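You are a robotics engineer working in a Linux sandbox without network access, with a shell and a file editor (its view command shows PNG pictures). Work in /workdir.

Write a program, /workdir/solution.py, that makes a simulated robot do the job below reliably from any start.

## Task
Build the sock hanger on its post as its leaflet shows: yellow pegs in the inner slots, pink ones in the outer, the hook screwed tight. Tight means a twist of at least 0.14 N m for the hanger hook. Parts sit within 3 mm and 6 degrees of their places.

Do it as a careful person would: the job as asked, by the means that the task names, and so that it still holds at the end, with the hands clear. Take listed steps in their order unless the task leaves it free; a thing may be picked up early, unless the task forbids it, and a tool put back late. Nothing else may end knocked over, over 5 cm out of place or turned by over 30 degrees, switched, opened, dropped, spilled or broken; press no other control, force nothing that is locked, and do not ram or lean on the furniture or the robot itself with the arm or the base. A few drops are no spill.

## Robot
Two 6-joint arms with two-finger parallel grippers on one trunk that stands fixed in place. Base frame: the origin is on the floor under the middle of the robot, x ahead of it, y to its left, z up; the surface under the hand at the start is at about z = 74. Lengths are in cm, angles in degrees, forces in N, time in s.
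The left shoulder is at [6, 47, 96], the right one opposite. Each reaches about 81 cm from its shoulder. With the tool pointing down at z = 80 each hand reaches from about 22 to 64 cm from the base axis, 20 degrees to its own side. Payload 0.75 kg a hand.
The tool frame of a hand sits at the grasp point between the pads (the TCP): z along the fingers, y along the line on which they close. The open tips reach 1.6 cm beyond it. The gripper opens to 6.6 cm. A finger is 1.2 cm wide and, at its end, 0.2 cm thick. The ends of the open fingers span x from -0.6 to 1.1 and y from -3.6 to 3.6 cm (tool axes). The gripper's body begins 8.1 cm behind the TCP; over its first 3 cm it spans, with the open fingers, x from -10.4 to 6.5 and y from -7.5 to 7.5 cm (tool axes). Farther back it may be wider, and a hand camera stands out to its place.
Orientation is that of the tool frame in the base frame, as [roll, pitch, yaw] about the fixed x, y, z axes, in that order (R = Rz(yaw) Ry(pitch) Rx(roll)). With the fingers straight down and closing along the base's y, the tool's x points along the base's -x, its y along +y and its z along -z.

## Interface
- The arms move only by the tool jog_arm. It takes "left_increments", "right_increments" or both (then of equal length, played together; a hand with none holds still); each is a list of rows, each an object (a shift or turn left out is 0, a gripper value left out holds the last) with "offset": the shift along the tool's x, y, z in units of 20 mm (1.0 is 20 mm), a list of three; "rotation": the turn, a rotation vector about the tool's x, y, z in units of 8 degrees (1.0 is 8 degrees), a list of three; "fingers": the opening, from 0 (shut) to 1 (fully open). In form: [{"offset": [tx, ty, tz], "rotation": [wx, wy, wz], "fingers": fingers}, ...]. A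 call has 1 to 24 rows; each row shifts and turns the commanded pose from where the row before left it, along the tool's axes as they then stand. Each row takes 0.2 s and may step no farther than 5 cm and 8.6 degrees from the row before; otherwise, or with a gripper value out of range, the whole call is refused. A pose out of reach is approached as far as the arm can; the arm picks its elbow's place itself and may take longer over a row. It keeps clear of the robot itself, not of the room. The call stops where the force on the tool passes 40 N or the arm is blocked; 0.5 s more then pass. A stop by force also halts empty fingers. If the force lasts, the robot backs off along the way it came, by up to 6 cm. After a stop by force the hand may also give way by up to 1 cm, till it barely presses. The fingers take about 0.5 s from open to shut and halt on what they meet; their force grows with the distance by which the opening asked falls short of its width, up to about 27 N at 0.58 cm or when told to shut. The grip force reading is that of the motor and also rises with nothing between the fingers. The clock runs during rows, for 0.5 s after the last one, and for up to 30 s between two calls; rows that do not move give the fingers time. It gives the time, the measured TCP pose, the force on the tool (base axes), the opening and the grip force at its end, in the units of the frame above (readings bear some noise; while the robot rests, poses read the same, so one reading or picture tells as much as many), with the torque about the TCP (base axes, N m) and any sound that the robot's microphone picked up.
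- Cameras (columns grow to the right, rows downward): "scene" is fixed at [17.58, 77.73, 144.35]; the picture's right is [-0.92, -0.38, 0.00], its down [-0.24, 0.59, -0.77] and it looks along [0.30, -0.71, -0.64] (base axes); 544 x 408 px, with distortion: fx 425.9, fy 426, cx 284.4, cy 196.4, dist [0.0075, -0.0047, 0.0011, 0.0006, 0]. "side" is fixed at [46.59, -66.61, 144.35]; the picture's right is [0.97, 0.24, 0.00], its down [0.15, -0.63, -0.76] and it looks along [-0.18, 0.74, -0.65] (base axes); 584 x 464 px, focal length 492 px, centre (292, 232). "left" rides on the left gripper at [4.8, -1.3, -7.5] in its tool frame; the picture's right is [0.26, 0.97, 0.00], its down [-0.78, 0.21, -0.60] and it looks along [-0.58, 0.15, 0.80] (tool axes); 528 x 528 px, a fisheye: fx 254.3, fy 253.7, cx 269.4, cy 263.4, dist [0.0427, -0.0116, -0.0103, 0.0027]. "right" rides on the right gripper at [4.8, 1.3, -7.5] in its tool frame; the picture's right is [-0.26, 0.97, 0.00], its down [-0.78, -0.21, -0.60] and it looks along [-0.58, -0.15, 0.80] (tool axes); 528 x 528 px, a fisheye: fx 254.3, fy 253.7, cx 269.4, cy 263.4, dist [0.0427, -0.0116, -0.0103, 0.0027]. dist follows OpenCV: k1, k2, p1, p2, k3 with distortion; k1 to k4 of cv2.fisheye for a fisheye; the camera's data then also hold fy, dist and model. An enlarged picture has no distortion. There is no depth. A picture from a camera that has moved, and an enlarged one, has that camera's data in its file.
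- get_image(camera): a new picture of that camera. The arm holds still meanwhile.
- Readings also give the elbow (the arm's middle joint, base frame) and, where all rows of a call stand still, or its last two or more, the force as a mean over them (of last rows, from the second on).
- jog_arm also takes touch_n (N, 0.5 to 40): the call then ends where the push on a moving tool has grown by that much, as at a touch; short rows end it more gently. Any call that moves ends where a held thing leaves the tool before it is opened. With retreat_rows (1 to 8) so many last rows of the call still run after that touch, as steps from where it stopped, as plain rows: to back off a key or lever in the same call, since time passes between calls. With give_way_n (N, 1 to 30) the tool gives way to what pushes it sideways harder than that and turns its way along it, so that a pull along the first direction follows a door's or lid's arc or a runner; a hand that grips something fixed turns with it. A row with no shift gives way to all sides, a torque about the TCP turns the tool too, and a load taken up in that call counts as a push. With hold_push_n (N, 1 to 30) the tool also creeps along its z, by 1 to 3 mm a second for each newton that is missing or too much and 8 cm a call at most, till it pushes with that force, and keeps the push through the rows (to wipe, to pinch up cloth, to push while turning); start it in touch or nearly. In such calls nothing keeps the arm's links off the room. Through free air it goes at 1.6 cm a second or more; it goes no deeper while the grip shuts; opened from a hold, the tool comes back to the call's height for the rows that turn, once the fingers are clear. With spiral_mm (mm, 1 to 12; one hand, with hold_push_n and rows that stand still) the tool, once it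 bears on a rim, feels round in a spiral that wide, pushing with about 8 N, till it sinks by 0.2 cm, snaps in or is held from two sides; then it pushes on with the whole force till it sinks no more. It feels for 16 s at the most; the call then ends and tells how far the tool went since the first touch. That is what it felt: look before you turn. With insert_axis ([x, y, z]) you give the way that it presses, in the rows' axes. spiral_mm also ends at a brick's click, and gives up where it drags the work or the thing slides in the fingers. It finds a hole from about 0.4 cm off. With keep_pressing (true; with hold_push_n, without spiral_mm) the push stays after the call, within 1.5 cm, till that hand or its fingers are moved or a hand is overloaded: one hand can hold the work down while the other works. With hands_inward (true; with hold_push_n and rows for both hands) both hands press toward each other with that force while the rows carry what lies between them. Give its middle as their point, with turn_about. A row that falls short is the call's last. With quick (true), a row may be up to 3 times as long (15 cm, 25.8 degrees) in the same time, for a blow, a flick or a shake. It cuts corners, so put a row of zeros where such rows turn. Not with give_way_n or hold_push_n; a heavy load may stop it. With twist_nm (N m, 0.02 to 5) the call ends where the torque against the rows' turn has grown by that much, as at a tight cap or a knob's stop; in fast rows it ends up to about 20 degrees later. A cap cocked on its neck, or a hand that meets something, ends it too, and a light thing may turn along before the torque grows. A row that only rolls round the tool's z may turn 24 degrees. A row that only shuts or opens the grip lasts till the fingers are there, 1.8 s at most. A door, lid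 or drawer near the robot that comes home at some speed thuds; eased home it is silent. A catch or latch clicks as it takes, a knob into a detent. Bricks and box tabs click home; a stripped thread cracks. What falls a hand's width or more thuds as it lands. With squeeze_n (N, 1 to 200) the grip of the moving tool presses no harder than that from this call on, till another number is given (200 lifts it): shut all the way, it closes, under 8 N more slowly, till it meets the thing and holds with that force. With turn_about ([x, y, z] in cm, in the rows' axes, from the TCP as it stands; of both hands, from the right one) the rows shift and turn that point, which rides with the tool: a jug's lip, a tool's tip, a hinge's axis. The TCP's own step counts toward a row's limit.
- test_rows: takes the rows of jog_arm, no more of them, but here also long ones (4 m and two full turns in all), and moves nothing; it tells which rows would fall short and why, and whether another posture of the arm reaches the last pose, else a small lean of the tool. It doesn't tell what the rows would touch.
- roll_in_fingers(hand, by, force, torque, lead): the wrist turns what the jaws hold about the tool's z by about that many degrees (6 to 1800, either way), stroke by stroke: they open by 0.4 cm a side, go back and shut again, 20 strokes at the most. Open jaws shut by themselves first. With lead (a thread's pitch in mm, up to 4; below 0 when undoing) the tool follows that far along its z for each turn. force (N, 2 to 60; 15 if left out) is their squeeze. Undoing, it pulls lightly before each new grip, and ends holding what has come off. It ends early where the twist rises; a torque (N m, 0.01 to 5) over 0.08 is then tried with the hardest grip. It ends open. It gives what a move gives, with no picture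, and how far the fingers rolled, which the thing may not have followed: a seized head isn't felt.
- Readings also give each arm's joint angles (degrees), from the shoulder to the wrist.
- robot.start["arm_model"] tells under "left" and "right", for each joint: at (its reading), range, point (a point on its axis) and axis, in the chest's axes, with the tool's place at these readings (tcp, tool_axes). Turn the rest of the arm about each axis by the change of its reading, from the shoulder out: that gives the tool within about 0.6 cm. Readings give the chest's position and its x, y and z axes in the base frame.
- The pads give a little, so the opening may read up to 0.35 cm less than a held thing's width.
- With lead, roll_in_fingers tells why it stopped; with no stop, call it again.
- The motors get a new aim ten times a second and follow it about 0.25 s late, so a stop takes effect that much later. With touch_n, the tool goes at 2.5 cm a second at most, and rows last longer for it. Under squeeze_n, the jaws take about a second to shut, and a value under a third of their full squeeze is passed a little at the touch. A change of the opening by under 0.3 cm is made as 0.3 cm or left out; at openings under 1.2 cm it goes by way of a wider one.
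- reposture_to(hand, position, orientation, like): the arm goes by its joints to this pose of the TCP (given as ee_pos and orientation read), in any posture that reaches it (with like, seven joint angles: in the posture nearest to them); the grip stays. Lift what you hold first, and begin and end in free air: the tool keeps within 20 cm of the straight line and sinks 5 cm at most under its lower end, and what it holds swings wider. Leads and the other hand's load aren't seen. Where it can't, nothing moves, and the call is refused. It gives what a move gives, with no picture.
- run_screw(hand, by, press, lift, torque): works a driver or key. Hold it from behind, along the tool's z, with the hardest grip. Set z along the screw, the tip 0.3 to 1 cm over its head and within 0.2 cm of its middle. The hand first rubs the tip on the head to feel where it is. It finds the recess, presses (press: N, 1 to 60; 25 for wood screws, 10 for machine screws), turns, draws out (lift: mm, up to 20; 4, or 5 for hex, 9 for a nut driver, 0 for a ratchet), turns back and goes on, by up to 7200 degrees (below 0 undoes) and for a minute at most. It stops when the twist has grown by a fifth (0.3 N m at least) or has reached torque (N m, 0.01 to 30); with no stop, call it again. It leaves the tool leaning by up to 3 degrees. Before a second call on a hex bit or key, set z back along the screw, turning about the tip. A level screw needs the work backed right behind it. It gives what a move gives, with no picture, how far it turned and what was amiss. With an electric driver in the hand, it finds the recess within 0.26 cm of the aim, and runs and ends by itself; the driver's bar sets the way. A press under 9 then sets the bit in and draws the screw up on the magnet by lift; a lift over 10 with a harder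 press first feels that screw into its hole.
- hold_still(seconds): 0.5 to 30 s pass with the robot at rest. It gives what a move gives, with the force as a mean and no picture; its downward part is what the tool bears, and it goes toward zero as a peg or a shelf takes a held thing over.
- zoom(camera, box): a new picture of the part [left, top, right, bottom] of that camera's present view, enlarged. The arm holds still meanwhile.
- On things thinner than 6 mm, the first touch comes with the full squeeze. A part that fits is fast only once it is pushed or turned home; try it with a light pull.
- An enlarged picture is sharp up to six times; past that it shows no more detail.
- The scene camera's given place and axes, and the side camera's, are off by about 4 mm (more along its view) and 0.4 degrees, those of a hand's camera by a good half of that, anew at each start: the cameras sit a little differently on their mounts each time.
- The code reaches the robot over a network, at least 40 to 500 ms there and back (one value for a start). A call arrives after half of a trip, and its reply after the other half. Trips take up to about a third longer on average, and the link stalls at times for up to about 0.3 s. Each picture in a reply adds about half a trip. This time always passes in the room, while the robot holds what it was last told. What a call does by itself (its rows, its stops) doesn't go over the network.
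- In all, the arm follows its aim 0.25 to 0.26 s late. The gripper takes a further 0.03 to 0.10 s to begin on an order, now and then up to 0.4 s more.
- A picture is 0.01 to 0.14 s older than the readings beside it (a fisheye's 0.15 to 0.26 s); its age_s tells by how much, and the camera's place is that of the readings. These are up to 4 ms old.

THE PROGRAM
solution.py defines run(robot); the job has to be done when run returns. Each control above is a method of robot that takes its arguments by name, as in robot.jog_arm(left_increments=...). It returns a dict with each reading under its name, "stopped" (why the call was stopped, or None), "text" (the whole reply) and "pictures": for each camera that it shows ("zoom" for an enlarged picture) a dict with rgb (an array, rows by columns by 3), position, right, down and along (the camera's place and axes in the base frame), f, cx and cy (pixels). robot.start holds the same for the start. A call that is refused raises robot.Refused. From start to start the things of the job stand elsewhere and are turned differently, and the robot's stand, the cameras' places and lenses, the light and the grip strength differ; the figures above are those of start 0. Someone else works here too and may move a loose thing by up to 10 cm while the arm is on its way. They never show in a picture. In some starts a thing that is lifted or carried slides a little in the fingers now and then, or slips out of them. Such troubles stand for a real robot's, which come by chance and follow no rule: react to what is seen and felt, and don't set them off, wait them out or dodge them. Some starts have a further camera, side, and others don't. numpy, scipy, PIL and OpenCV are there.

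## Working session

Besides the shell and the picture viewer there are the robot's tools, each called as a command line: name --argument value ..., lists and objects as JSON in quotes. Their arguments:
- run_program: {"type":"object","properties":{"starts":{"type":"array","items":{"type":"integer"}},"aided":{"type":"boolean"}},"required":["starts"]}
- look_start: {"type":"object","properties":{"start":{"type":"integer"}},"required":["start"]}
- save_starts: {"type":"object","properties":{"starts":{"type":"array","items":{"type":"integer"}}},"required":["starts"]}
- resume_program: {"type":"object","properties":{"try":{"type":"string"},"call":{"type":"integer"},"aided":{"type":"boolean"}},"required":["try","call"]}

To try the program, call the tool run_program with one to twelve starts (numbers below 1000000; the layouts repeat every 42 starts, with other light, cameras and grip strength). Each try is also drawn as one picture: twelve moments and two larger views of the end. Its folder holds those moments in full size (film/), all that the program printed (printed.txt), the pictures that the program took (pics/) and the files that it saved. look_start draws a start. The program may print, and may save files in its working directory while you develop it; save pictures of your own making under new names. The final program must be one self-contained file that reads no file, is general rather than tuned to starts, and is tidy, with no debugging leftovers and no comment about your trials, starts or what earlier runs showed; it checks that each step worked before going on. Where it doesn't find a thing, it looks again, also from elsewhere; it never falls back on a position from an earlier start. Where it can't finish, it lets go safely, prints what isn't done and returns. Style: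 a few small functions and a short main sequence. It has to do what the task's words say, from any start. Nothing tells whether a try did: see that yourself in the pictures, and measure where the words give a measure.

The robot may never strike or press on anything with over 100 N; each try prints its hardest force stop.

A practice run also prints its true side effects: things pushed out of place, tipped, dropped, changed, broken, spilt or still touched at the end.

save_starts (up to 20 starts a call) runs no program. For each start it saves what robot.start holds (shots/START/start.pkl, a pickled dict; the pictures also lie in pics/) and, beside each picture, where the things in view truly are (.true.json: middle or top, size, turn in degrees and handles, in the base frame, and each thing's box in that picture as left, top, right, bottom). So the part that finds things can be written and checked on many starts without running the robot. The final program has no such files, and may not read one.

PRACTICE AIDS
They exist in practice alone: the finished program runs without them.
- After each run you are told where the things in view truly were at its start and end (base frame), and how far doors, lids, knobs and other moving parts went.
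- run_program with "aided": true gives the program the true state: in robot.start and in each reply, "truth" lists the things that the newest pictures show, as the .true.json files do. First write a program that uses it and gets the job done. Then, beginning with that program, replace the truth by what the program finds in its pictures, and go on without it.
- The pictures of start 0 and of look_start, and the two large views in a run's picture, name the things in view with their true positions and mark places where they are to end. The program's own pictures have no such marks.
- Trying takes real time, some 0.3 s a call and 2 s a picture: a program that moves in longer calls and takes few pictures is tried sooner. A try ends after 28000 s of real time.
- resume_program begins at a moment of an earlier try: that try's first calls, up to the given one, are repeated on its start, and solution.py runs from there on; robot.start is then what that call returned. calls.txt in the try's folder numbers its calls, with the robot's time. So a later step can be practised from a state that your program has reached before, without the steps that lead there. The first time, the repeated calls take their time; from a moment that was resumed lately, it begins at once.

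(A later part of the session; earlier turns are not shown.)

```bash
cd /workdir && cat src/40_kinematics.py src/50_hand.py src/60_scene.py
```

```text
# ---------------------------------------------------------------- the arms' kinematics

UPPER_ARM, FOREARM, HAND = np.array([6.0, 0, 30]), 30.0, 20.0
AXES = np.array([Z, Y, Y, Z, Y, Z])
LOW = np.array([-175.0, -104, 2, -175, -105, -175])
HIGH = np.array([175.0, 70, 178, 175, 126, 175])
NEVER = np.inf  # the cost of what can't be done


def links(shoulder, joints):
    """The frames of the six joints and of the TCP, for one set of joint angles or for many."""
    joints = np.asarray(joints, float)
    pose = np.broadcast_to(shift(shoulder), joints.shape[:-1] + (4, 4))
    frames = []
    for k, link in enumerate((0 * Z, 0 * Z, UPPER_ARM, 0 * Z, FOREARM * Z, 0 * Z)):
        pose = pose @ shift(link) @ turn(joints[..., k, None] * AXES[k])
        frames.append(pose)
    return frames + [pose @ shift(HAND * Z)]


def solve(shoulder, poses):
    """Joint angles (elbow up, wrist bent down) for one TCP pose or for many; a stretched arm where it's too far."""
    wrist = poses[..., :3, 3] - HAND * poses[..., :3, 2] - shoulder
    upper, kink = norm(UPPER_ARM), np.arctan2(UPPER_ARM[0], UPPER_ARM[2])
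    bend = np.arccos(np.clip(((wrist ** 2).sum(-1) - upper ** 2 - FOREARM ** 2) / (2 * upper * FOREARM), -1, 1))
    waist = np.arctan2(wrist[..., 1], wrist[..., 0])
    lean = (np.arctan2(norm(wrist[..., :2], axis=-1), wrist[..., 2])
            - np.arctan2(FOREARM * np.sin(bend), upper + FOREARM * np.cos(bend)))
    forearm = turn(np.degrees(waist)[..., None] * Z) @ turn(np.degrees(lean + bend)[..., None] * Y)
    r = np.swapaxes(forearm[..., :3, :3], -1, -2) @ poses[..., :3, :3]
    return np.degrees(np.stack([waist, lean - kink, bend + kink, np.arctan2(r[..., 1, 2], r[..., 0, 2]),
                                np.arccos(np.clip(r[..., 2, 2], -1, 1)), np.arctan2(r[..., 2, 1], -r[..., 2, 0])], -1))


def strain(joints):
    """0 for an easy posture; it grows toward limits, a stretched elbow or a straight wrist, and is NEVER there."""
    spare = np.minimum(joints - np.maximum(LOW + 5, [-90, -90, 30, -180, 13, -180]), HIGH - 5 - joints)
    return np.where(spare.min(-1) > 0, (soft(spare, np.array([10, 8, 22, 25, 15, 25]), 0) ** 2).sum(-1), NEVER)
# ---------------------------------------------------------------- a hand with its camera

SAG = np.array([0, -0.3, -0.15, 0, -0.05, 0])  # how far a joint's aim lies from where it rests, on average
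FRICTION = np.array([0.12, 0.75, 0.4, 0.2, 0.25, 0.2])  # and how much farther ahead while it moves


class Trouble(Exception):
    """A step didn't work out."""


class Part:
    """play: by how many degrees the part may be turned from its known pose."""
    seated, play = False, 4.0

    def __init__(self, shape, pose):
        self.shape, self.pose = shape, pose


def read_pose(reply, name):
    pose = shift(reply[name + '_ee_pos'])
    pose[:3, :3] = Rotation.from_euler('xyz', reply[name + '_orientation'], degrees=True).as_matrix()
    return pose


def row_between(a, b):
    step = inv(a) @ b
    return {'offset': (step[:3, 3] / 2).tolist(), 'rotation': (rotvec(step) / 8).tolist()}


class Hand:
    """joints and pose are the readings put right by offsets; target is where the joints were last sent.

    held is the part in the fingers and grasp tells how it sits there."""

    def __init__(self, robot, name):
        self.robot, self.name = robot, name
        self.shoulder = np.add(robot.start['chest position'], robot.start['arm_model'][name]['point'][1])
        self.home = np.array([-20.0 * np.sign(self.shoulder[1]), -18, 100, 0, 95, 0])
        self.lens = View(robot.start['pictures'][name])
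        self.mount = self.given_mount = inv(read_pose(robot.start, name)) @ self.lens.pose
        self.offsets, self.bias = np.zeros(6), np.zeros(6)
        self.held = self.grasp = None
        self.update(robot.start)
        self.restart()

    def update(self, reply):
        self.reply, self.opening = reply, reply[self.name + '_grip_width']
        self.reading = solve(self.shoulder, read_pose(reply, self.name))
        self.joints = self.reading + self.offsets
        self.pose = self.pose_at(self.joints)
        if self.held:
            self.held.pose = self.pose @ inv(self.grasp.pose)

    def restart(self):
        """Go on from where the arm stands, as the robot does after a stop."""
        self.aim, self.target, self.way = self.reading, self.joints, np.zeros(6)

    def pose_at(self, joints):
        return links(self.shoulder, joints)[-1]

    def joints_for(self, poses):
        return solve(self.shoulder, poses)

    def jog(self, rows, **options):
        """Play rows; gives why the robot stopped, if it did."""
        for first in range(0, len(rows), 24):
            self.update(self.robot.jog_arm(**{self.name + '_increments': rows[first:first + 24]}, **options))
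            if self.reply['stopped']:
                self.restart()
                return self.reply['stopped']

    def follow(self, path, pace=3.5, still=2, **options):
        """Go through these joint angles, pace cm a row at most, aiming ahead of sag and friction."""
        poses = [self.pose_at(self.aim)]
        for joints in path:
            self.way = np.clip(self.way + (joints - self.target) / 0.2, -1, 1)
            aim = joints - self.offsets + SAG + FRICTION * self.way + self.bias
            for count in itertools.count(1):
                steps = self.pose_at(np.linspace(self.aim, aim, count + 1))
                if all(far <= pace and turned < 8.3 for far, turned in map(gap, steps, steps[1:])):
                    break
            poses += list(steps[1:])
            self.aim, self.target = aim, joints
        stopped = self.jog(list(map(row_between, poses, poses[1:])) + [{}] * still, **options)
        if stopped and not options:
            raise Trouble(f'the {self.name} hand was stopped: {stopped}')
        return stopped

    def line_to(self, pose, step=1.0, **options):
        start = self.pose_at(self.target)
        far, turned = gap(start, pose)
        count = 1 + int(max(far / step, turned / 7))
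        path = self.joints_for(np.array([blend(start, pose, (k + 1) / count) for k in range(count)]))
        if not ((path > LOW) & (path < HIGH)).all() or abs(np.diff([self.target, *path], axis=0)).max() > 40:
            raise Trouble(f"the {self.name} hand can't go straight there")
        return self.follow(path, **options)

    def settle(self, within, tries=3):
        """In free air: correct the aim till the tool is this near to its target."""
        for _ in range(tries):
            if gap(self.pose, self.pose_at(self.target))[0] < within:
                break
            self.bias = np.clip(self.bias + 0.8 * (self.target - self.joints), -2, 2)
            self.follow([self.target])

    def set_fingers(self, opening, **options):
        self.jog([{'fingers': min(opening / WIDE_OPEN, 1.0)}], **options)

    def bodies(self, joints=None, opening=None):
        """The gripper and the arm's links, as (solids, pose)."""
        frames = links(self.shoulder, self.joints if joints is None else joints)
        return gripper(frames[-1], self.opening if opening is None else opening) + list(zip(LIMBS, frames[1:4:2]))

    def look(self, points=None):
        """A picture, enlarged around these points of the base frame if any are given."""
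        if points is None:
            view = View(self.robot.get_image(camera=self.name)['pictures'][self.name])
        else:
            local = apply(inv(self.pose @ self.mount), points)
            flat = np.clip(local[:, :2] / np.maximum(local[:, 2:], 0.1), -1.25, 1.25)
            window = (flat.min(0) + flat.max(0)) / 2 + np.clip(np.ptp(flat, axis=0).max() / 2, 0.2, 0.75) * box(
                (-1, 1), (-1, 1), [0])[:, :2]
            pixels = self.lens.project(np.column_stack([window, np.ones(4)]))
            half = abs(pixels - pixels.mean(0)).mean()
            middle = np.clip(pixels.mean(0), half, np.array(self.lens.rgb.shape[1::-1]) - half)
            corners = [int(v) for v in (*(middle - half), *(middle + half))]
            view = View(self.robot.zoom(camera=self.name, box=corners)['pictures']['zoom'])
        view.reading = self.joints_for(view.pose @ inv(self.given_mount))
        view.pose = self.pose_at(view.reading + self.offsets) @ self.mount
        return view
# ---------------------------------------------------------------- what stands where, and ways around it


class Scene:
    def __init__(self, robot):
        self.hands = [Hand(robot, name) for name in ('left', 'right')]
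        self.hub = Part(HUB, shift([45, 0, 84.5]) @ turn(-45 * Z))  # only to steer by till the hub is found
        self.hub.seated, self.hub.play = True, 1.5
        self.parts = []
        self.random = np.random.default_rng(0)

    @property
    def board(self):
        return self.hub.pose @ turn(45 * Z)

    def other(self, hand):
        return self.hands[hand is self.hands[0]]

    def things(self, but=()):
        """All that isn't the robot's or in its hands, as (solids, pose)."""
        but = [*but, *(hand.held for hand in self.hands)]
        return ([(solids, self.board) for solids in (GROUND, POST, RACKS, RESTS, LEAFLET)] + [(STAND, np.eye(4))]
                + [(part.shape, part.pose) for part in [self.hub] + self.parts if part not in but])

    def obstacles(self, hand):
        other = self.other(hand)
        return self.things() + other.bodies() + ([(other.held.shape, other.held.pose)] if other.held else [])

    def room(self, hand, joints, most, obstacles=None):
        """The clearance of a hand, with what it holds, in this posture."""
        load = [(hand.held.shape, hand.pose_at(joints) @ inv(hand.grasp.pose))] if hand.held else []
        return clearance(load + hand.bodies(joints), obstacles or self.obstacles(hand), most)

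    def is_free(self, hand, start, goal, margin):
        """Whether the way between two postures keeps the margin; toward ends that don't, less will do."""
        obstacles = self.obstacles(hand)
        steps = np.linspace(start, goal, 2 + int((abs(goal - start) @ [1, 1, 0.8, 0.4, 0.4, 0.2]) / 1.5))
        ends = [self.room(hand, joints, margin, obstacles) for joints in (start, goal)]
        run = 0.25 * np.arange(len(steps))
        needs = np.minimum(margin, np.minimum(ends[0] + run, ends[1] + run[::-1]) - 0.3)
        return all(self.room(hand, steps[k], margin, obstacles) >= needs[k]
                   for k in self.random.permutation(len(steps)) if needs[k] > 0)

    def step_from(self, hand, joints):
        """A free step by chance, mostly up, back and toward home; None if it isn't free."""
        pose = shift(self.random.normal(4 * Z, 2.5)) @ hand.pose_at(joints) @ shift(-self.random.uniform(0, 4) * Z)
        step = hand.joints_for(pose)
        step += self.random.choice([0, 0, 0.3]) * self.random.random(6) * (hand.home - step)
        if strain(step) < NEVER and self.room(hand, step, 1.2) >= 1.2 and self.is_free(hand, joints, step, 1.0):
            return step

    def route(self, hand, goal):
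        """Waypoints to a posture: steps branch out from both ends till two branches can be joined."""
        trees = [[hand.target]], [[goal]]
        pairs = list(itertools.product(*trees))
        for k in range(400):
            for out, back in pairs:
                if self.is_free(hand, out[-1], back[-1], 2.0 if k < 200 else 1.2):
                    return out[1:] + back[::-1]
            tree, other = trees[k % 2], trees[1 - k % 2]
            stem = tree[self.random.integers(len(tree))]
            step, pairs = self.step_from(hand, stem[-1]), []
            if step is not None:
                tree.append(stem + [step])
                pairs = [(tree[-1], branch)[::1 - k % 2 * 2] for branch in other[:1] + other[1:][-3:]]
        raise Trouble(f'the {hand.name} hand finds no free way')

    def travel(self, hand, goal):
        hand.bias *= 0.5
        path = self.route(hand, goal)
        for joints in path:
            hand.follow([joints], pace=2.5 if hand.held else 4.0, still=2 * (joints is goal))

    def park(self, hand):
        if abs(hand.target - hand.home).max() > 3:
            self.travel(hand, hand.home)
```

```bash
cd /workdir && cat src/70_finding.py src/75_survey.py src/78_fitting.py
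```

```text
# ---------------------------------------------------------------- finding and measuring things

SIGHT = unit(np.array([-0.3, 0, 1]))  # where a hand camera sees past its fingers, in tool axes
GOOD, SURE = 0.55, 0.66  # the least match of a fit that is believed, where the part was expected and where it wasn't
LYING, STANDING = (1.5, 10), ((1.5, 1.5, 0.2), (0.5, 0.5, 15))  # how far off a first guess may be
IN_FINGERS = (0.5, 0.15, 0.5), (1, 4, 1)  # and how far a held part may have slid, in tool axes
ASKEW = (0.5, 0.3, 0.5), (12, 6, 8)  # if it isn't held by flat faces


def ball(point, radius):
    return point + radius * np.vstack([np.eye(3), -np.eye(3)])


def viewpoints(scene, hand, point, distance):
    """Free postures in which a hand's camera sees a point from above, the best first."""
    outward = point - hand.shoulder
    heading = np.degrees(np.arctan2(outward[1], outward[0]))
    yaw, tilt, roll = box(range(-60, 61, 20), range(-10, 61, 10), range(-90, 91, 30)).T[..., None]
    poses = shift(point) @ turn((heading + yaw) * Z) @ turn((180 - tilt) * Y) @ turn(roll * Z)
    poses = poses @ shift(-hand.mount[:3, 3] - distance * SIGHT)
    joints = hand.joints_for(poses)
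    costs = strain(joints) + 6 * (1 + (poses[:, :3, :3] @ SIGHT)[:, 2]) + (abs(yaw + roll) + abs(yaw))[:, 0] / 200
    things = scene.things()
    return (joints[k] for k in np.argsort(costs) if costs[k] < 4 and scene.room(hand, joints[k], 3, things) >= 3)


def screen(scene, hand, view, but):
    """Tell a view what may hide the part that is looked for."""
    other = scene.other(hand)
    bodies = [(fingers(round(hand.opening, 1)), view.pose @ inv(hand.mount)), (RAIL, view.pose @ inv(hand.mount))]
    bodies += gripper(other.pose, other.opening)[:2]
    bodies += [(part.shape, part.pose) for part in [scene.hub] + scene.parts if part is not but]
    bodies += [(POST, scene.board), (RACKS, shift(-0.7 * Z) @ scene.board)]
    view.screens = [(solids, inv(view.pose) @ pose, 0.06 if solids is bodies[0][0] else 0.0) for solids, pose in bodies
                    if view.sees(apply(inv(view.pose) @ pose, solids.rim))]


def blobs(view, colour, height, area):
    """Where a colour shows on the level at this height, within area (x range, y range); the largest patches first."""
    x, y = np.meshgrid(*[np.arange(*span, 0.25) for span in area])
    points = apply(inv(view.pose), np.dstack([x, y, np.full_like(x, height)]))
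    pixels = view.project(points)
    shown = sample(view.mask(colour) * (1 - view.hidden()), pixels) * view.inside(pixels) * (points[..., 2] > 1)
    _, _, stats, middles = cv2.connectedComponentsWithStats((cv2.blur(shown, (3, 3)) > 0.5).astype(np.uint8))
    found = sorted(zip(stats[1:, 4] / 16, middles[1:]), key=lambda f: -f[0])
    return [(size, np.array([x[0, 0] + middle[0] / 4, y[0, 0] + middle[1] / 4, height])) for size, middle in found]


def best(fits):
    return max(fits, key=lambda found: found.match)


def search(view, shape, groups, reach, count=10, slack=LYING):
    """Fits, in the camera's frame, from the likeliest of each group of guesses in the base frame."""
    starts = sorted((match_outlines(view, shape, inv(view.pose) @ poses, reach) for poses in groups), key=lambda s: -s[0])
    return [best(fit(view, shape, pose, slack, span) for span in (12, 32)) for _, pose in starts[:count]]


def polish(scene, view, shape, found, slack, rounds):
    """Try again from poses that would look much the same."""
    for _ in range(rounds if found.share else 0):
        step = scene.random.multivariate_normal(np.zeros(6), inv(found.info)) * scene.random.uniform(0.5, 2)
        found = best([found, fit(view, shape, nudge(found.pose, shape.middle, step), slack, 12)])
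    return found


def see_hub(hand, view, guess, reach):
    view.screens = [(fingers(round(hand.opening, 1)), inv(hand.mount), 0.3)]
    return best(search(view, HUB, [[guess @ turn(yaw * Z)] for yaw in (0, -18, 18, -36, 36)], reach))


def find_hub(scene):
    for hand, y in itertools.product(scene.hands, (0, 15, -15)):
        scene.travel(hand, next(viewpoints(scene, hand, np.array([45, y, 84.5]), 30)))
        for size, middle in blobs(hand.look(), 'teal', 84.0, ((25, 68), (-35, 35)))[:3]:
            view = hand.look(ball(middle, 7))
            found = see_hub(hand, view, shift(middle) @ turn(-45 * Z), 3)
            pose = view.pose @ found.pose
            if found.match > GOOD and angle(pose[:3, 2], Z) < 12 and abs(pose[2, 3] - 84.5) < 4:
                scene.hub.pose = level(pose)
                return
        scene.park(hand)
    raise Trouble('the hub is not to be seen')


def level(pose):
    """The hub's pose set upright, with the socket on its x axis pointing ahead and to the right."""
    return shift(pose[:3, 3]) @ turn((np.degrees(np.arctan2(pose[1, 0], pose[0, 0])) % 90 - 90) * Z)


def hub_sightings(scene, hand):
    """Look at the hub from unlike postures, and at the fingers: they show where the camera sits on the hand."""
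    postures = np.array(list(itertools.islice(viewpoints(scene, hand, scene.hub.pose[:3, 3], 21), 120)))
    chosen = [postures[0]]
    while len(chosen) < 6:
        apart = norm((postures[:, None] - chosen) * [1, 1, 1, 1, 1, 0.4], axis=2).min(1)
        chosen.append(postures[apart.argmax()])
    sightings, mounts, open_fingers = [], [], fingers(round(hand.opening, 1))
    for joints in chosen[:1] + sorted(chosen[1:], key=lambda joints: joints[5]):
        scene.travel(hand, joints)
        tips = apply(hand.pose, box([-1.2, 1.8], [-4.6, 4.6], [1.6]))
        view = hand.look(np.vstack([tips, ball(scene.hub.pose[:3, 3], 6.5)]))
        mounts += [fit(view, open_fingers, inv(hand.given_mount) @ shift(off), (0.4, 0.1), 24)
                   for off in scene.random.normal(0, 0.2, (6, 3))]
        found = see_hub(hand, view, scene.hub.pose, 4)
        if found.match > GOOD and found.share > 0.6 and gap(view.pose @ found.pose, scene.hub.pose)[1] < 20:
            sightings.append((view.reading, found.pose))
    if len(sightings) < 3 or best(mounts).match < GOOD:
        raise Trouble(f"the {hand.name} camera doesn't make out the hub or its fingers")
    hand.mount = shift(inv(best(mounts).pose)[:3, 3] - hand.given_mount[:3, 3]) @ hand.given_mount
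    scene.park(hand)
    return sightings


def calibrate(scene):
    """Find the joint offsets with which both hands see the hub in one place."""
    sightings = [hub_sightings(scene, hand) for hand in scene.hands]

    def hub_at(values):
        return shift(values[12:15]) @ scene.hub.pose @ turn(values[15] * Z)

    def misses(values):
        found = [values[:12] / np.tile([0.8, 0.8, 1.0, 3, 3, 3], 2)]
        for hand, seen, offsets in zip(scene.hands, sightings, values[:12].reshape(2, 6)):
            for reading, pose in seen:
                miss = inv(hub_at(values)) @ hand.pose_at(reading + offsets) @ hand.mount @ pose
                found += [miss[:3, 3] / 0.15, rotvec(miss) / 0.6]
        return np.concatenate(found)

    values = least_squares(misses, np.zeros(16), loss='soft_l1').x
    scene.hub.pose = hub_at(values)
    for hand, offsets in zip(scene.hands, values[:12].reshape(2, 6)):
        hand.target, hand.offsets = hand.target + offsets - hand.offsets, offsets
        hand.update(hand.reply)


def locate(scene, hand, view, part, reach):
    """Where a view shows a part that is expected within reach of its known pose; None if it doesn't."""
    screen(scene, hand, view, part)
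    guess, slack, axes, pivot = inv(view.pose) @ part.pose, (0.5, part.play), np.eye(3), part.shape.middle
    turns = np.vstack([0 * Z, scene.random.normal(0, 1.25 * part.play, (24, 3))])
    if part is hand.held:
        guess, slack, axes = inv(hand.grasp.pose @ hand.mount), hand.grasp.slack, hand.grasp.pose[:3, :3]
        pivot, turns = apply(hand.grasp.pose, TIP), np.linspace(-48, 48, 25)[:, None] * axes[:, 1]
    fits = [fit(view, part.shape, guess, slack, span, axes) for span in (6, 12, 24)]
    for span in (8, 12, 24) * 4:
        step = np.concatenate([axes @ scene.random.normal(0, 0.6 * np.array(s), 3) for s in slack])
        start = nudge(best(fits).pose if span == 8 else guess, pivot, step)
        fits.append(fit(view, part.shape, guess, slack, span, axes, start))
    if best(fits).match < SURE and not part.seated:
        guesses = np.array([nudge(view.pose @ guess, pivot, np.r_[0, 0, 0, t]) for t in turns])
        fits += search(view, part.shape, guesses[:, None], reach, 6, (1.5, 2.5 * part.play))
    found = best(fits)
    return view.pose @ found.pose if found.match > GOOD and found.share > 0.15 else None


def around(part, reach):
    return np.vstack([ball(corner, reach) for corner in apply(part.pose, box(*zip(part.shape.low, part.shape.high)))])
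# ---------------------------------------------------------------- looking for loose parts

NEEDED = {ARM: 4, HOOK: 1, **dict.fromkeys(PEGS.values(), 4)}
AREA = np.array([[-19, 19], [-55, 55]])  # where parts may lie, in the board's frame
SPOTS = box((-8, 8), (-42, -27, -10, 10, 27, 42), [BOARD_TOP])  # where to look, in the board's frame


def swept(yaws, tilt, roll):
    return turn(np.array(yaws)[:, None] * Z) @ turn(tilt * Y) @ turn(roll)


def lying_turns(shape):
    """The ways a part may lie, in groups."""
    if shape is ARM:
        return [swept(np.arange(first, first + 180, 7.5), tilt, roll * X)
                for first in (0, 180) for tilt in (-8, 8) for roll in range(0, 360, 90)]
    if shape is HOOK:
        return [swept(range(0, 360, 12), tilt, roll * Z) for roll in range(0, 360, 30) for tilt in (89, 103)]
    return [swept(range(0, 360, 12), tilt, roll * Z) for tilt, roll in ((93, 0), (93, 90), (180, 0))]


def along(eye, spot, height):
    """The point at this height on the line from an eye through a spot."""
    return eye + (spot - eye) * (height - eye[2]) / (spot[2] - eye[2])


def identify(scene, view, shape, spot):
    """The pose of the part that a view shows at a patch of its colour, if it is one."""
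    def laid(turns, floor):
        height = scene.board[2, 3] + floor - apply(turns[0], shape.extent - shape.middle)[:, 2].min()
        return shift(along(view.pose[:3, 3], spot, height)) @ turns @ shift(-shape.middle)

    def fits(groups, count, slack):
        found = search(view, shape, groups, 4, count, slack)
        return [polish(scene, view, shape, f, slack, int(100 * max(0, f.match - 0.5))) for f in found]

    def rests(found):
        corners = apply(inv(scene.board) @ view.pose @ found.pose, shape.extent)
        return -1.6 < GROUND.distance(corners).min() < 3.0 and corners[:, 0].mean() > AREA[0][0]

    found = fits([laid(turns, BOARD_TOP) for turns in lying_turns(shape)], 8, LYING)
    if shape is not ARM:
        floor = BOARD_TOP if shape is HOOK else RACK_TOP + shape.low[2]
        found = [f for f in found if not stands(shape, view.pose @ f.pose)]
        found += fits([laid(swept([yaw], 0, 0 * Z), floor) for yaw in range(0, 360, 24)], 3, STANDING)
    found = [f for f in found if f.match > SURE and f.share > (0.8 if shape is ARM else 0.25) and rests(f)]
    if found:
        return view.pose @ max(found, key=lambda f: f.match ** 2 * match_outlines(view, shape, [f.pose], 0)[0]).pose


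def stands(shape, pose):
    return shape is not ARM and angle(pose[:3, 2], Z) < 25


def new_part(scene, shape, pose):
    """A part set on what bears it. A peg or hook that stands at all stands upright, the peg in a rack."""
    part = Part(shape, pose)
    if stands(shape, pose):
        part.pose, part.play = frame(pose[:3, 3], pose[:3, 1], Z), 1.0
        if shape is not HOOK:
            part.pose[2, 3] = scene.board[2, 3] + RACK_TOP
    sunk = GROUND.distance(apply(inv(scene.board) @ part.pose, shape.extent)).min()
    part.pose = shift(max(-sunk, 0) * Z) @ part.pose
    return part


def missing(scene):
    return [shape for shape, count in NEEDED.items() if sum(part.shape is shape for part in scene.parts) < count]


def look_around(scene, hand):
    """Note the missing parts that a hand's camera shows from where it is."""
    view = hand.look()
    eye = view.pose[:3, 3]
    screen(scene, hand, view, None)
    for shape in missing(scene):
        patches = blobs(view, shape.colour, scene.board[2, 3] + BOARD_TOP + 1.2, AREA + scene.board[:2, 3:])
        for size, spot in patches[:8]:
            known = any(part.shape.cut(apply(inv(part.pose), np.array([eye + 1.1 * (spot - eye)])),
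                                       apply(inv(part.pose), eye), 0.4) for part in scene.parts if part.shape is shape)
            if size > 0.4 * shape.size and norm((spot - eye)[:2]) < 27 and not known and shape in missing(scene):
                close = hand.look(ball(spot, shape.size + 3.5))
                screen(scene, hand, close, None)
                pose = identify(scene, close, shape, spot)
                if pose is not None and all(norm(apply(pose, shape.middle) - apply(part.pose, shape.middle)) > 0.9
                                            for part in scene.parts if part.shape is shape):
                    scene.parts.append(new_part(scene, shape, pose))


def survey(scene, near):
    """Look over the board, first near these points, till no part is missing."""
    spots = apply(scene.board, SPOTS)
    for spot in [*near, *spots[np.argsort(norm(spots - near[0], axis=1))]]:
        if not missing(scene):
            break
        hand = min(scene.hands, key=lambda hand: norm(hand.shoulder - spot))
        joints = next(viewpoints(scene, hand, spot, 30), None)
        if joints is not None:
            hand.set_fingers(1.0)
            scene.travel(hand, joints)
            look_around(scene, hand)
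# ---------------------------------------------------------------- fitting a held part into its hole


class Mate:
    """How a part goes in: how deep, how deep the hand takes it, how far it dips and tilts to find the hole,
    and the corners that may lead, each with the way to its walls."""

    def __init__(self, depth, carry, dip, tilt, entries):
        self.depth, self.carry, self.dip, self.tilt, self.entries = depth, carry, dip, np.array([*tilt, 0]), entries


def corners(middle, half):
    return [(middle + toward * [*half, 0], toward) for toward in box((-1, 1), (-1, 1), [0])]


MATES = {ARM: Mate(2.0, 2.0, 0.45, (13, 9), corners([2.1, 0, -2.0], (0.8, 0.5))),
         HOOK: Mate(1.4, 0.9, 0.45, (-14, -14), [(0.45 * side, -side) for side in (X, -X, Y, -Y)]),
         **dict.fromkeys(PEGS.values(), Mate(5.8, 2.5, 0.8, (13, 9), corners([0, 0, -5.8], (0.75, 0.5))))}


def check_grip(scene, hand, view=None):
    """See how the held part sits in the fingers."""
    part = hand.held
    view = view or hand.look(around(part, 1))
    pose = locate(scene, hand, view, part, 1.5)
    if pose is not None:
        hand.grasp.pose = inv(pose) @ view.pose @ inv(hand.mount)
        hand.update(hand.reply)
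    return pose is not None


class Fitting:
    """A part's way to its seat on a target. Its lowest corner leads; toward points to the walls that it is drawn to."""

    def __init__(self, scene, hand, part, grasp, target, seat, cost, entry):
        self.scene, self.hand, self.part, self.grasp = scene, hand, part, grasp
        self.target, self.seat, self.goal = target, seat, target.pose @ seat
        self.mate, (self.corner, self.toward) = MATES[part.shape], entry
        home, wide = self.tool(0, 0, -self.mate.carry), grasp.opening
        self.cost = cost + grasp.awkward + tool_cost(scene, hand, part, [
            (home @ shift(-0.3 * Z), wide, 0.2), (self.tool(1, 0, -self.mate.dip), grasp.width, 0.5),
            (self.waiting(), grasp.width, 1.0), (home @ shift(-BACK * Z), wide, 0.5)])

    def tool(self, lean, aside, height):
        """The tool's pose with the corner so far past its walls and so high over the rim."""
        tilt = turn(lean * np.cross(Z, self.toward) * self.mate.tilt)
        return (self.goal @ shift(self.corner + aside * self.toward + (self.mate.depth + height) * Z) @ tilt
                @ shift(-self.corner) @ self.grasp.pose)

    def waiting(self):
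        return self.tool(1, 0, 2) @ shift(-1.5 * Z)

    def look(self):
        """One picture of the part and its target. Gives how far the corner is past its walls, and its height."""
        hand = self.hand
        view = hand.look(np.vstack([around(self.part, 0.5), around(self.target, 0.5)]))
        check_grip(self.scene, hand, view)
        pose = locate(self.scene, hand, view, self.target, 1.0)
        if pose is not None:
            self.goal = pose @ self.seat
        off = apply(inv(self.goal) @ self.part.pose, self.corner) - self.corner
        return (off * self.toward)[self.toward != 0], off[2] - self.mate.depth

    def enter(self):
        """Dip the corner into the hole, draw it to the walls and set the part upright. Gives whether it is in."""
        hand, dip = self.hand, self.mate.dip
        for _ in range(3):
            hand.line_to(self.tool(1, -0.35, 0.7), 0.7)
            hand.settle(0.15, 1)
            if abs(self.look()[0] + 0.35).max() < 0.3:
                break
        hand.line_to(self.tool(1, -0.35, -dip), 0.3, still=0)
        aside = np.full(3, 0.4)
        for _ in range(3):
            hand.line_to(self.tool(1, aside, -dip), 0.2)
            past, height = self.look()
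            if past.max() > 0.25 and height > -0.15:
                return False
            if past.min() > -0.1:
                break
            aside[self.toward != 0] = np.where(past < -0.1, aside[self.toward != 0] + 0.25, 0.25)
        hand.line_to(self.tool(0, 0.2, -1.3), 0.12)
        return self.look()[1] < -0.5

    def push(self):
        """Take the part in as far as the hand has to. Gives whether it got there."""
        carry = self.mate.carry
        for beyond in (0.6, 1.2, 1.8) if carry == self.mate.depth else (0, 0.4, 0.8):
            self.hand.line_to(self.tool(0, 0, -carry - beyond), 0.4)
            if self.look()[1] < (0.2 if carry == self.mate.depth else 0.6) - carry:
                return True

    def inspect(self):
        """How high the part that was let go stands over its seat; None if it isn't there."""
        scene, hand, part = self.scene, self.hand, self.part
        view = hand.look(np.vstack([around(part, 1.5), around(self.target, 0.5)]))
        pose = locate(scene, hand, view, self.target, 1.0)
        goal = inv(view.pose) @ (self.goal if pose is None else pose @ self.seat)
        screen(scene, hand, view, part)
        found = best(fit(view, part.shape, goal @ shift(height * Z), ((0.15, 0.15, 0.5), 3), span)
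                     for height in np.arange(0, self.mate.depth - self.mate.carry + 1, 0.3) for span in (8, 16))
        return (inv(goal) @ found.pose)[2, 3] if found.match > GOOD else None
```

```bash
cd /workdir && cat src/80_planning.py src/85_skills.py src/90_job.py
```

```text
# ---------------------------------------------------------------- choosing grasps and hands

SPARES = 1.6, 0.9  # how much wider than a part the fingers come to it, in the open and in tight spots
BACK = 5.0  # and from how far
APART = 0.9  # the least room between the two grippers
HANDOVER = 3.0  # the cost of passing a part to the other hand
MEETINGS = (shift(box((-11, -3), range(-20, 21, 10), (8, 14, 20)))[:, None]
            @ turn(Rotation.random(500, random_state=0).as_rotvec(degrees=True))).reshape(-1, 4, 4)


class Grasp:
    """The tool's pose in a part's frame and the opening to come with.

    risk: how poorly it holds; awkward: how ill it suits fitting the part; slack: how far the part may shift."""

    def __init__(self, pose, width, opening, risk, awkward, slack):
        self.pose, self.width, self.opening = pose, width, opening
        self.risk, self.awkward, self.slack = risk, awkward, slack

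    def bodies(self, back=0.0):
        return gripper(self.pose @ shift(-back * Z), self.opening)


def pinches(spare, middle, closing, up, half, width, risk, awkward=NEVER, slack=IN_FINGERS):
    """Grasps about a middle, coming down against up; deep ones, and ones whose tips stay within half below it."""
    for lean, side in itertools.product(range(-90, 91, 15), (1, -1)):
        sin, cos = np.sin(np.radians(lean)), np.cos(np.radians(lean))
        along = sin * np.cross(up, closing) - cos * up
        deep = 0.9 - 0.5 * abs(sin)
        shallow = max((half - 0.2 - 0.5 * abs(sin)) / max(cos, 0.01), -0.1)
        for depth in [deep, shallow] if shallow < deep - 0.2 else [min(deep, shallow)]:
            pose = frame(middle + depth * along, side * closing, along) @ shift(-TIP)
            yield Grasp(pose, width, width + spare, risk + deep - depth, awkward + (lean / 60) ** 2, slack)


def arm_faces():
    """Across the bar, on its flats, on the tenon, and askew on its edges for arms that lie far off."""
    for side in (1, -1):
        for x, awkward in ((2.6, 0), (3.4, 1)):
            yield x * X + 0.5 * Z, Y, side * Z, 0.5, 2.2, 0, awkward if side > 0 else NEVER
        for x, risk in ((5.4, 0), (10.5, 0), (13.2, 0.3), (14.3, 1)):
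            yield x * X + 0.5 * Z, Y, side * Z, 0.5, 2.2, risk
            yield x * X + 0.5 * Z, Z, side * Y, 1.1, 1.0, risk
        yield 2.1 * X - 1.2 * Z, X, unit(side * Y - Z), 0.8, 1.6, 1.5
        for x, (skew, half, width) in itertools.product((2.1, 4, 10.5, 14.3), ((22, 0.9, 2.3), (68, 0.5, 1.4))):
            for skewed in turn(skew * np.array([X, -X])):
                yield x * X + 0.5 * Z, apply(skewed, Y), apply(skewed, side * Z), half, width, 3, NEVER, ASKEW


def hook_faces():
    """On the ring, the nut, the stem and the disc's rim."""
    yield 9.7 * Z, Y, Z, 1.2, 0.76, 0, 0
    for out in ring(1, 0, 12):
        yield 2.2 * out + 0.3 * Z, Z, out, 1.1, 0.6, 0.5
        if out[1] >= 0 > -out[0] - 0.9:
            yield 1.7 * Z, out, Z, 1.0, 2.7, 0, 0.5
            yield 4.0 * Z, out, Z, 1.1, 0.76, 1.5, NEVER, ASKEW


def peg_faces():
    """On the head and on the body."""
    for closing, head, body in ((Y, 1.4, 1.0), (X, 2.2, 1.5)):
        yield 0.6 * Z, closing, Z, 0.6, head, 0, 0
        yield -2.5 * Z, closing, Z, 0.7, body, 0, 1


@functools.cache
def grasps(shape, spare):
    found = [grasp for face in {ARM: arm_faces, HOOK: hook_faces}.get(shape, peg_faces)()
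             for grasp in pinches(spare, *face)
             if clearance(grasp.bodies() + grasp.bodies(2.5), [(shape, np.eye(4))], 0.15) >= 0.15]
    for grasp in found:
        slant = angle(apply(grasp.pose, CAMERA) - shape.low[2] * Z, Z)
        grasp.awkward += 3 * soft(slant, 60, 85) + (shape is not ARM) * 4 * soft(slant, 18, 5)
    return found


def tool_cost(scene, hand, part, stations):
    """How hard it is to have the tool at each (pose, opening, least room) in turn; endless where it can't be."""
    joints = hand.joints_for(np.array([pose for pose, _, _ in stations]))
    cost = strain(joints).max() + (NEVER if np.ptp(joints, axis=0).max() > 60 else 0)
    things = scene.things([part])
    for posture, (_, opening, least) in zip(joints, stations):
        if cost < NEVER:
            room = clearance(hand.bodies(posture, opening), things, 2 * least + 0.2)
            cost += NEVER if room < least else soft(room, 2 * least + 0.2, least)
    return cost


def lift_height(part):
    return 7.5 if part.shape in PEGS.values() and part.pose[2, 2] > 0.9 else 4.0


def pick_cost(scene, hand, part, grasp):
    tool = part.pose @ grasp.pose
    stations = [(tool @ shift(-back * Z), grasp.opening, least) for back, least in ((0.3, 0.2), (1.5, 0.35), (BACK, 0.5))]
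    return grasp.risk + tool_cost(scene, hand, part, stations + [(shift(lift_height(part) * Z) @ tool, grasp.width, 0.5)])


def meeting(scene, part, given, taken):
    """The giver's joint angles where a part can pass from one (hand, grasp) to another; None if there are none."""
    (giver, first), (taker, second) = given, taken
    if any(clearance(first.bodies(a), second.bodies(b), APART) < APART for a, b in ((0, 0), (0, 2.5), (2.5, 0))):
        return None
    poses = scene.board @ MEETINGS @ shift(-part.shape.middle)
    for hand, grasp in (given, taken):
        poses = poses[strain(hand.joints_for(poses @ grasp.pose)) < 1]
    if not len(poses):
        return None
    joints = np.array([[hand.joints_for(poses @ grasp.pose @ shift(-back * Z)) for back in (0, BACK)]
                       for hand, grasp in (given, taken)])
    costs = (strain(joints).sum((0, 1)) + np.ptp(joints, axis=1).max((0, 2)) / 40 + poses[:, 2, 3] / 20
             + (abs(joints[..., 3]) / 200 + abs(joints[..., 5]) / 400).sum((0, 1)) / 2)
    things = scene.things([part])
    for k in np.argsort(costs)[:40]:
        (gives, gone), (takes, coming) = [[hand.bodies(posture, grasp.opening) for posture in postures]
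                                          for (hand, grasp), postures in zip((given, taken), joints[:, :, k])]
        if (costs[k] < NEVER and clearance(gives[3:], takes[3:], 3) >= 3
                and clearance([(part.shape, poses[k])] + gives + gone + takes + coming, things, 3) >= 3):
            return joints[0, 0, k]


def easiest_fitting(scene, hand, part, grasp, places):
    """The best way to fit a part in this grasp to one of the places, (target, seat, cost); None if there is none."""
    goals = np.array([target.pose @ seat for target, seat, _ in places])
    costs = strain(hand.joints_for(goals @ grasp.pose)) + [cost for *_, cost in places]
    ways = [Fitting(scene, hand, part, grasp, *places[k], entry) for k in np.argsort(costs)[:3] if costs[k] < NEVER
            for entry in MATES[part.shape].entries]
    return min((way for way in ways if way.cost < NEVER), key=lambda way: way.cost, default=None)


def plan(scene, part, places, spare):
    """The cheapest chain of (hand, grasp) that takes a part from where it is to one of the places, and its fitting."""
    holds = list(itertools.product(scene.hands, grasps(part.shape, spare)))
    starts = {(hand, hand.grasp): 0 for hand in scene.hands if hand.held is part}
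    starts = starts or {hold: cost for hold in holds if (cost := pick_cost(scene, hold[0], part, hold[1])) < NEVER}
    ends = {(hand, grasp): way for hand, grasp in {*holds, *starts} if starts and grasp.awkward < NEVER
            and (way := easiest_fitting(scene, hand, part, grasp, places))}
    relays = [holds[k] for k in scene.random.permutation(len(holds)) if holds[k][1].risk < 0.5][:100]
    least = {hand: min((way.cost for way in ends.values() if way.hand is hand), default=NEVER) for hand in scene.hands}
    queue, reached, order = [], set(), itertools.count()

    def offer(cost, chain):
        hand = chain[-1][0]
        heapq.heappush(queue, (cost + HANDOVER + min(least[scene.other(hand)], HANDOVER + least[hand]), next(order),
                               cost, chain, None))
        if way := ends.get(chain[-1]):
            heapq.heappush(queue, (cost + way.cost, next(order), cost, chain, way))

    for hold, cost in starts.items():
        offer(cost, [hold])
    for _ in range(1000):
        if not (queue and ends):
            return None
        _, _, cost, chain, way = heapq.heappop(queue)
        if (way or chain[-1] not in reached) and (len(chain) == 1 or meeting(scene, part, *chain[-2:]) is not None):
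            if way:
                return chain, way
            reached.add(chain[-1])
            for hold in {*ends, *relays} - reached:
                if hold[0] is not chain[-1][0]:
                    offer(cost + HANDOVER + hold[1].risk, chain + [hold])
# ---------------------------------------------------------------- taking, passing, placing and screwing

FORK = 3.0  # the opening with which the fingers turn the hook by its ring
TIGHT = 0.45  # N m as the wrist reads it, which leaves room for its friction


def take(scene, hand, part, grasp):
    """Shut the fingers on a part that lies somewhere or is in the other hand."""
    hand.set_fingers(grasp.opening)
    scene.travel(hand, hand.joints_for(part.pose @ grasp.pose @ shift(-BACK * Z)))
    for back, reach in ((1.5, 1.5), (0, 0.6)):
        pose = locate(scene, hand, hand.look(around(part, reach)), part, reach)
        if pose is None and back:
            raise Trouble("a part isn't where it was")
        part.pose = part.pose if pose is None else pose
        hand.line_to(part.pose @ grasp.pose @ shift(-back * Z))
        hand.settle(0.2)
    hand.set_fingers(0)
    hand.held, hand.grasp = part, copy.copy(grasp)
    if abs(hand.opening + 0.1 - grasp.width) > 0.55:
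        release(hand)
        raise Trouble('the fingers missed a part')
    part.play = Part.play


def release(hand):
    hand.follow([hand.joints], still=0)
    hand.set_fingers(hand.grasp.opening)
    hand.held = None
    hand.line_to(hand.pose @ shift(-BACK * Z))


def pick_up(scene, part, hand, grasp):
    scene.park(scene.other(hand))
    take(scene, hand, part, grasp)
    hand.line_to(shift(lift_height(part) * Z) @ hand.pose_at(hand.target))
    check_grip(scene, hand)


def hand_over(scene, part, given, taken):
    (giver, _), (taker, grasp) = given, taken
    scene.travel(giver, meeting(scene, part, given, taken))
    take(scene, taker, part, grasp)
    release(giver)
    scene.park(giver)
    taker.update(giver.reply)
    check_grip(scene, taker)


def insert(scene, fitting):
    hand, part, target = fitting.hand, fitting.part, fitting.target
    scene.park(scene.other(hand))
    scene.travel(hand, hand.joints_for(fitting.waiting()))
    fitting.look()
    if not (any(fitting.enter() for _ in range(3)) and fitting.push()):
        hand.grasp.awkward += 2
        raise Trouble("a part doesn't go in")
    release(hand)
    part.pose, part.seated, part.play = target.pose @ fitting.seat, True, 2.5
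    fitting.inspect()


def fork(hand, hook, tilt, roll, back=0.0):
    """The tool's poses astride the hook's ring, leaning away from the shoulder."""
    middle = apply(hook.pose, 8.9 * Z)
    outward = middle - hand.shoulder
    return (shift(middle) @ turn(np.degrees(np.arctan2(outward[1], outward[0])) * Z) @ turn((180 - tilt) * Y)
            @ turn(np.multiply.outer(roll, Z)) @ shift((1.3 - back) * Z - TIP))


def stroke(scene, hand, hook, tilt):
    """Turn the hook by up to half a turn, with the fingers as a fork. Gives whether it is tight."""
    def roll_to(roll, limit):
        rolls = np.linspace(hand.target[5], roll, 2 + int(abs(roll - hand.target[5]) / 8))[1:]
        return hand.follow(hand.joints_for(fork(hand, hook, tilt, rolls)), twist_nm=limit)

    pose = locate(scene, hand, hand.look(around(hook, 1)), hook, 1.0)
    hook.pose = hook.pose if pose is None else pose
    across = inv(fork(hand, hook, tilt, 0))[:3, :3] @ hook.pose[:3, 1]
    first = (np.degrees(np.arctan2(-across[0], across[1])) + 165) % 180 - 165
    hand.follow([hand.joints_for(fork(hand, hook, tilt, first, 4.5))])
    hand.settle(0.15)
    hand.line_to(fork(hand, hook, tilt, first))
    hand.set_fingers(FORK)
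    tight = False
    if roll_to(min(first + 225, 145), 0.15):
        for roll in hand.joints[5] + np.arange(3, 22, 3):
            roll_to(roll, 1.0)
            if tight := -hand.pose[:3, 2] @ hand.reply[hand.name + '_moment'] > TIGHT:
                break
    last = hand.joints[5] - 45
    while roll_to(last, 1.0):
        pass
    hand.set_fingers(FORK + 1.5)
    hand.line_to(fork(hand, hook, tilt, last, 4.5))
    hook.pose = hook.pose @ turn((first - last) * Z)
    return tight


def screw(scene, hook):
    def cost(choice):
        return strain(choice[0].joints_for(fork(choice[0], hook, choice[1], 0))) + choice[1] / 12

    hand, tilt = min(itertools.product(scene.hands, range(0, 45, 2)), key=cost)
    scene.park(scene.other(hand))
    hand.set_fingers(FORK + 1.5)
    scene.travel(hand, hand.joints_for(fork(hand, hook, tilt, 0, 4.5)))
    hook.play = np.array([2.0, 2.0, 20.0])
    if not any(stroke(scene, hand, hook, tilt) for _ in range(14)):
        raise Trouble("the hook doesn't get tight")
# ---------------------------------------------------------------- the job


def seated(scene, shape):
    return [part for part in scene.parts if part.shape is shape and part.seated]


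def free_places(scene, shape):
    """(target, seat, cost) of the places for a kind of part; near arms would be in the way of far ones."""
    if shape is HOOK:
        return [(scene.hub, shift(ARM_TOP * Z) @ turn(yaw * Z), 0) for yaw in range(0, 360, 20)]
    if shape is ARM:
        places = [(scene.hub, turn(yaw * Z), 2.5 * (yaw > 90)) for yaw in range(0, 360, 90)]
    else:
        places = [(arm, shift([SLOTS[shape.colour], 0, ARM_TOP]) @ turn(yaw * Z), 0)
                  for arm in seated(scene, ARM) for yaw in (0, 180)]
    return [(target, seat, cost) for target, seat, cost in places
            if all(norm(apply(target.pose @ seat - part.pose, shape.middle)) > 3 for part in seated(scene, shape))]


def choose(scene, shape):
    """The part to go on with, its chain of holds and its fitting: the held one, else the nearest that can be had."""
    loose = [part for part in scene.parts if part.shape is shape and not part.seated]
    loose.sort(key=lambda part: norm(apply(part.pose, shape.middle) - scene.hub.pose[:3, 3]))
    for spare, part in itertools.product(SPARES, [hand.held for hand in scene.hands if hand.held] or loose):
        if found := plan(scene, part, free_places(scene, shape), spare):
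            return part, *found
    raise Trouble(f'no {NAMES[shape]} can be brought to its place')


def recover(scene, part):
    """Get the hands clear, and look for the part anew unless it is still held."""
    for hand in scene.hands:
        hand.jog([{}])
        if hand.held and hand.opening < 0.35:
            hand.held = None
    if all(hand.held is not part for hand in scene.hands):
        scene.parts.remove(part)
        survey(scene, [apply(part.pose, part.shape.middle) * [1, 1, 0] + (scene.board[2, 3] + BOARD_TOP) * Z])


def install(scene, shape):
    """Bring one more part of a kind to a free place."""
    for _ in range(14):
        part, chain, fitting = choose(scene, shape)
        try:
            if chain[0][0].held is not part:
                pick_up(scene, part, *chain[0])
            elif len(chain) > 1:
                hand_over(scene, part, *chain[:2])
            else:
                insert(scene, fitting)
                return part
        except Trouble:
            recover(scene, part)
    raise Trouble(f"a {NAMES[shape]} doesn't get to its place")


def get_ready(scene):
    for hand in scene.hands[::-1]:
        scene.park(hand)
    find_hub(scene)
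    calibrate(scene)
    survey(scene, apply(scene.board, np.array([[0, 25, BOARD_TOP], [-2, -27, BOARD_TOP]])))
```

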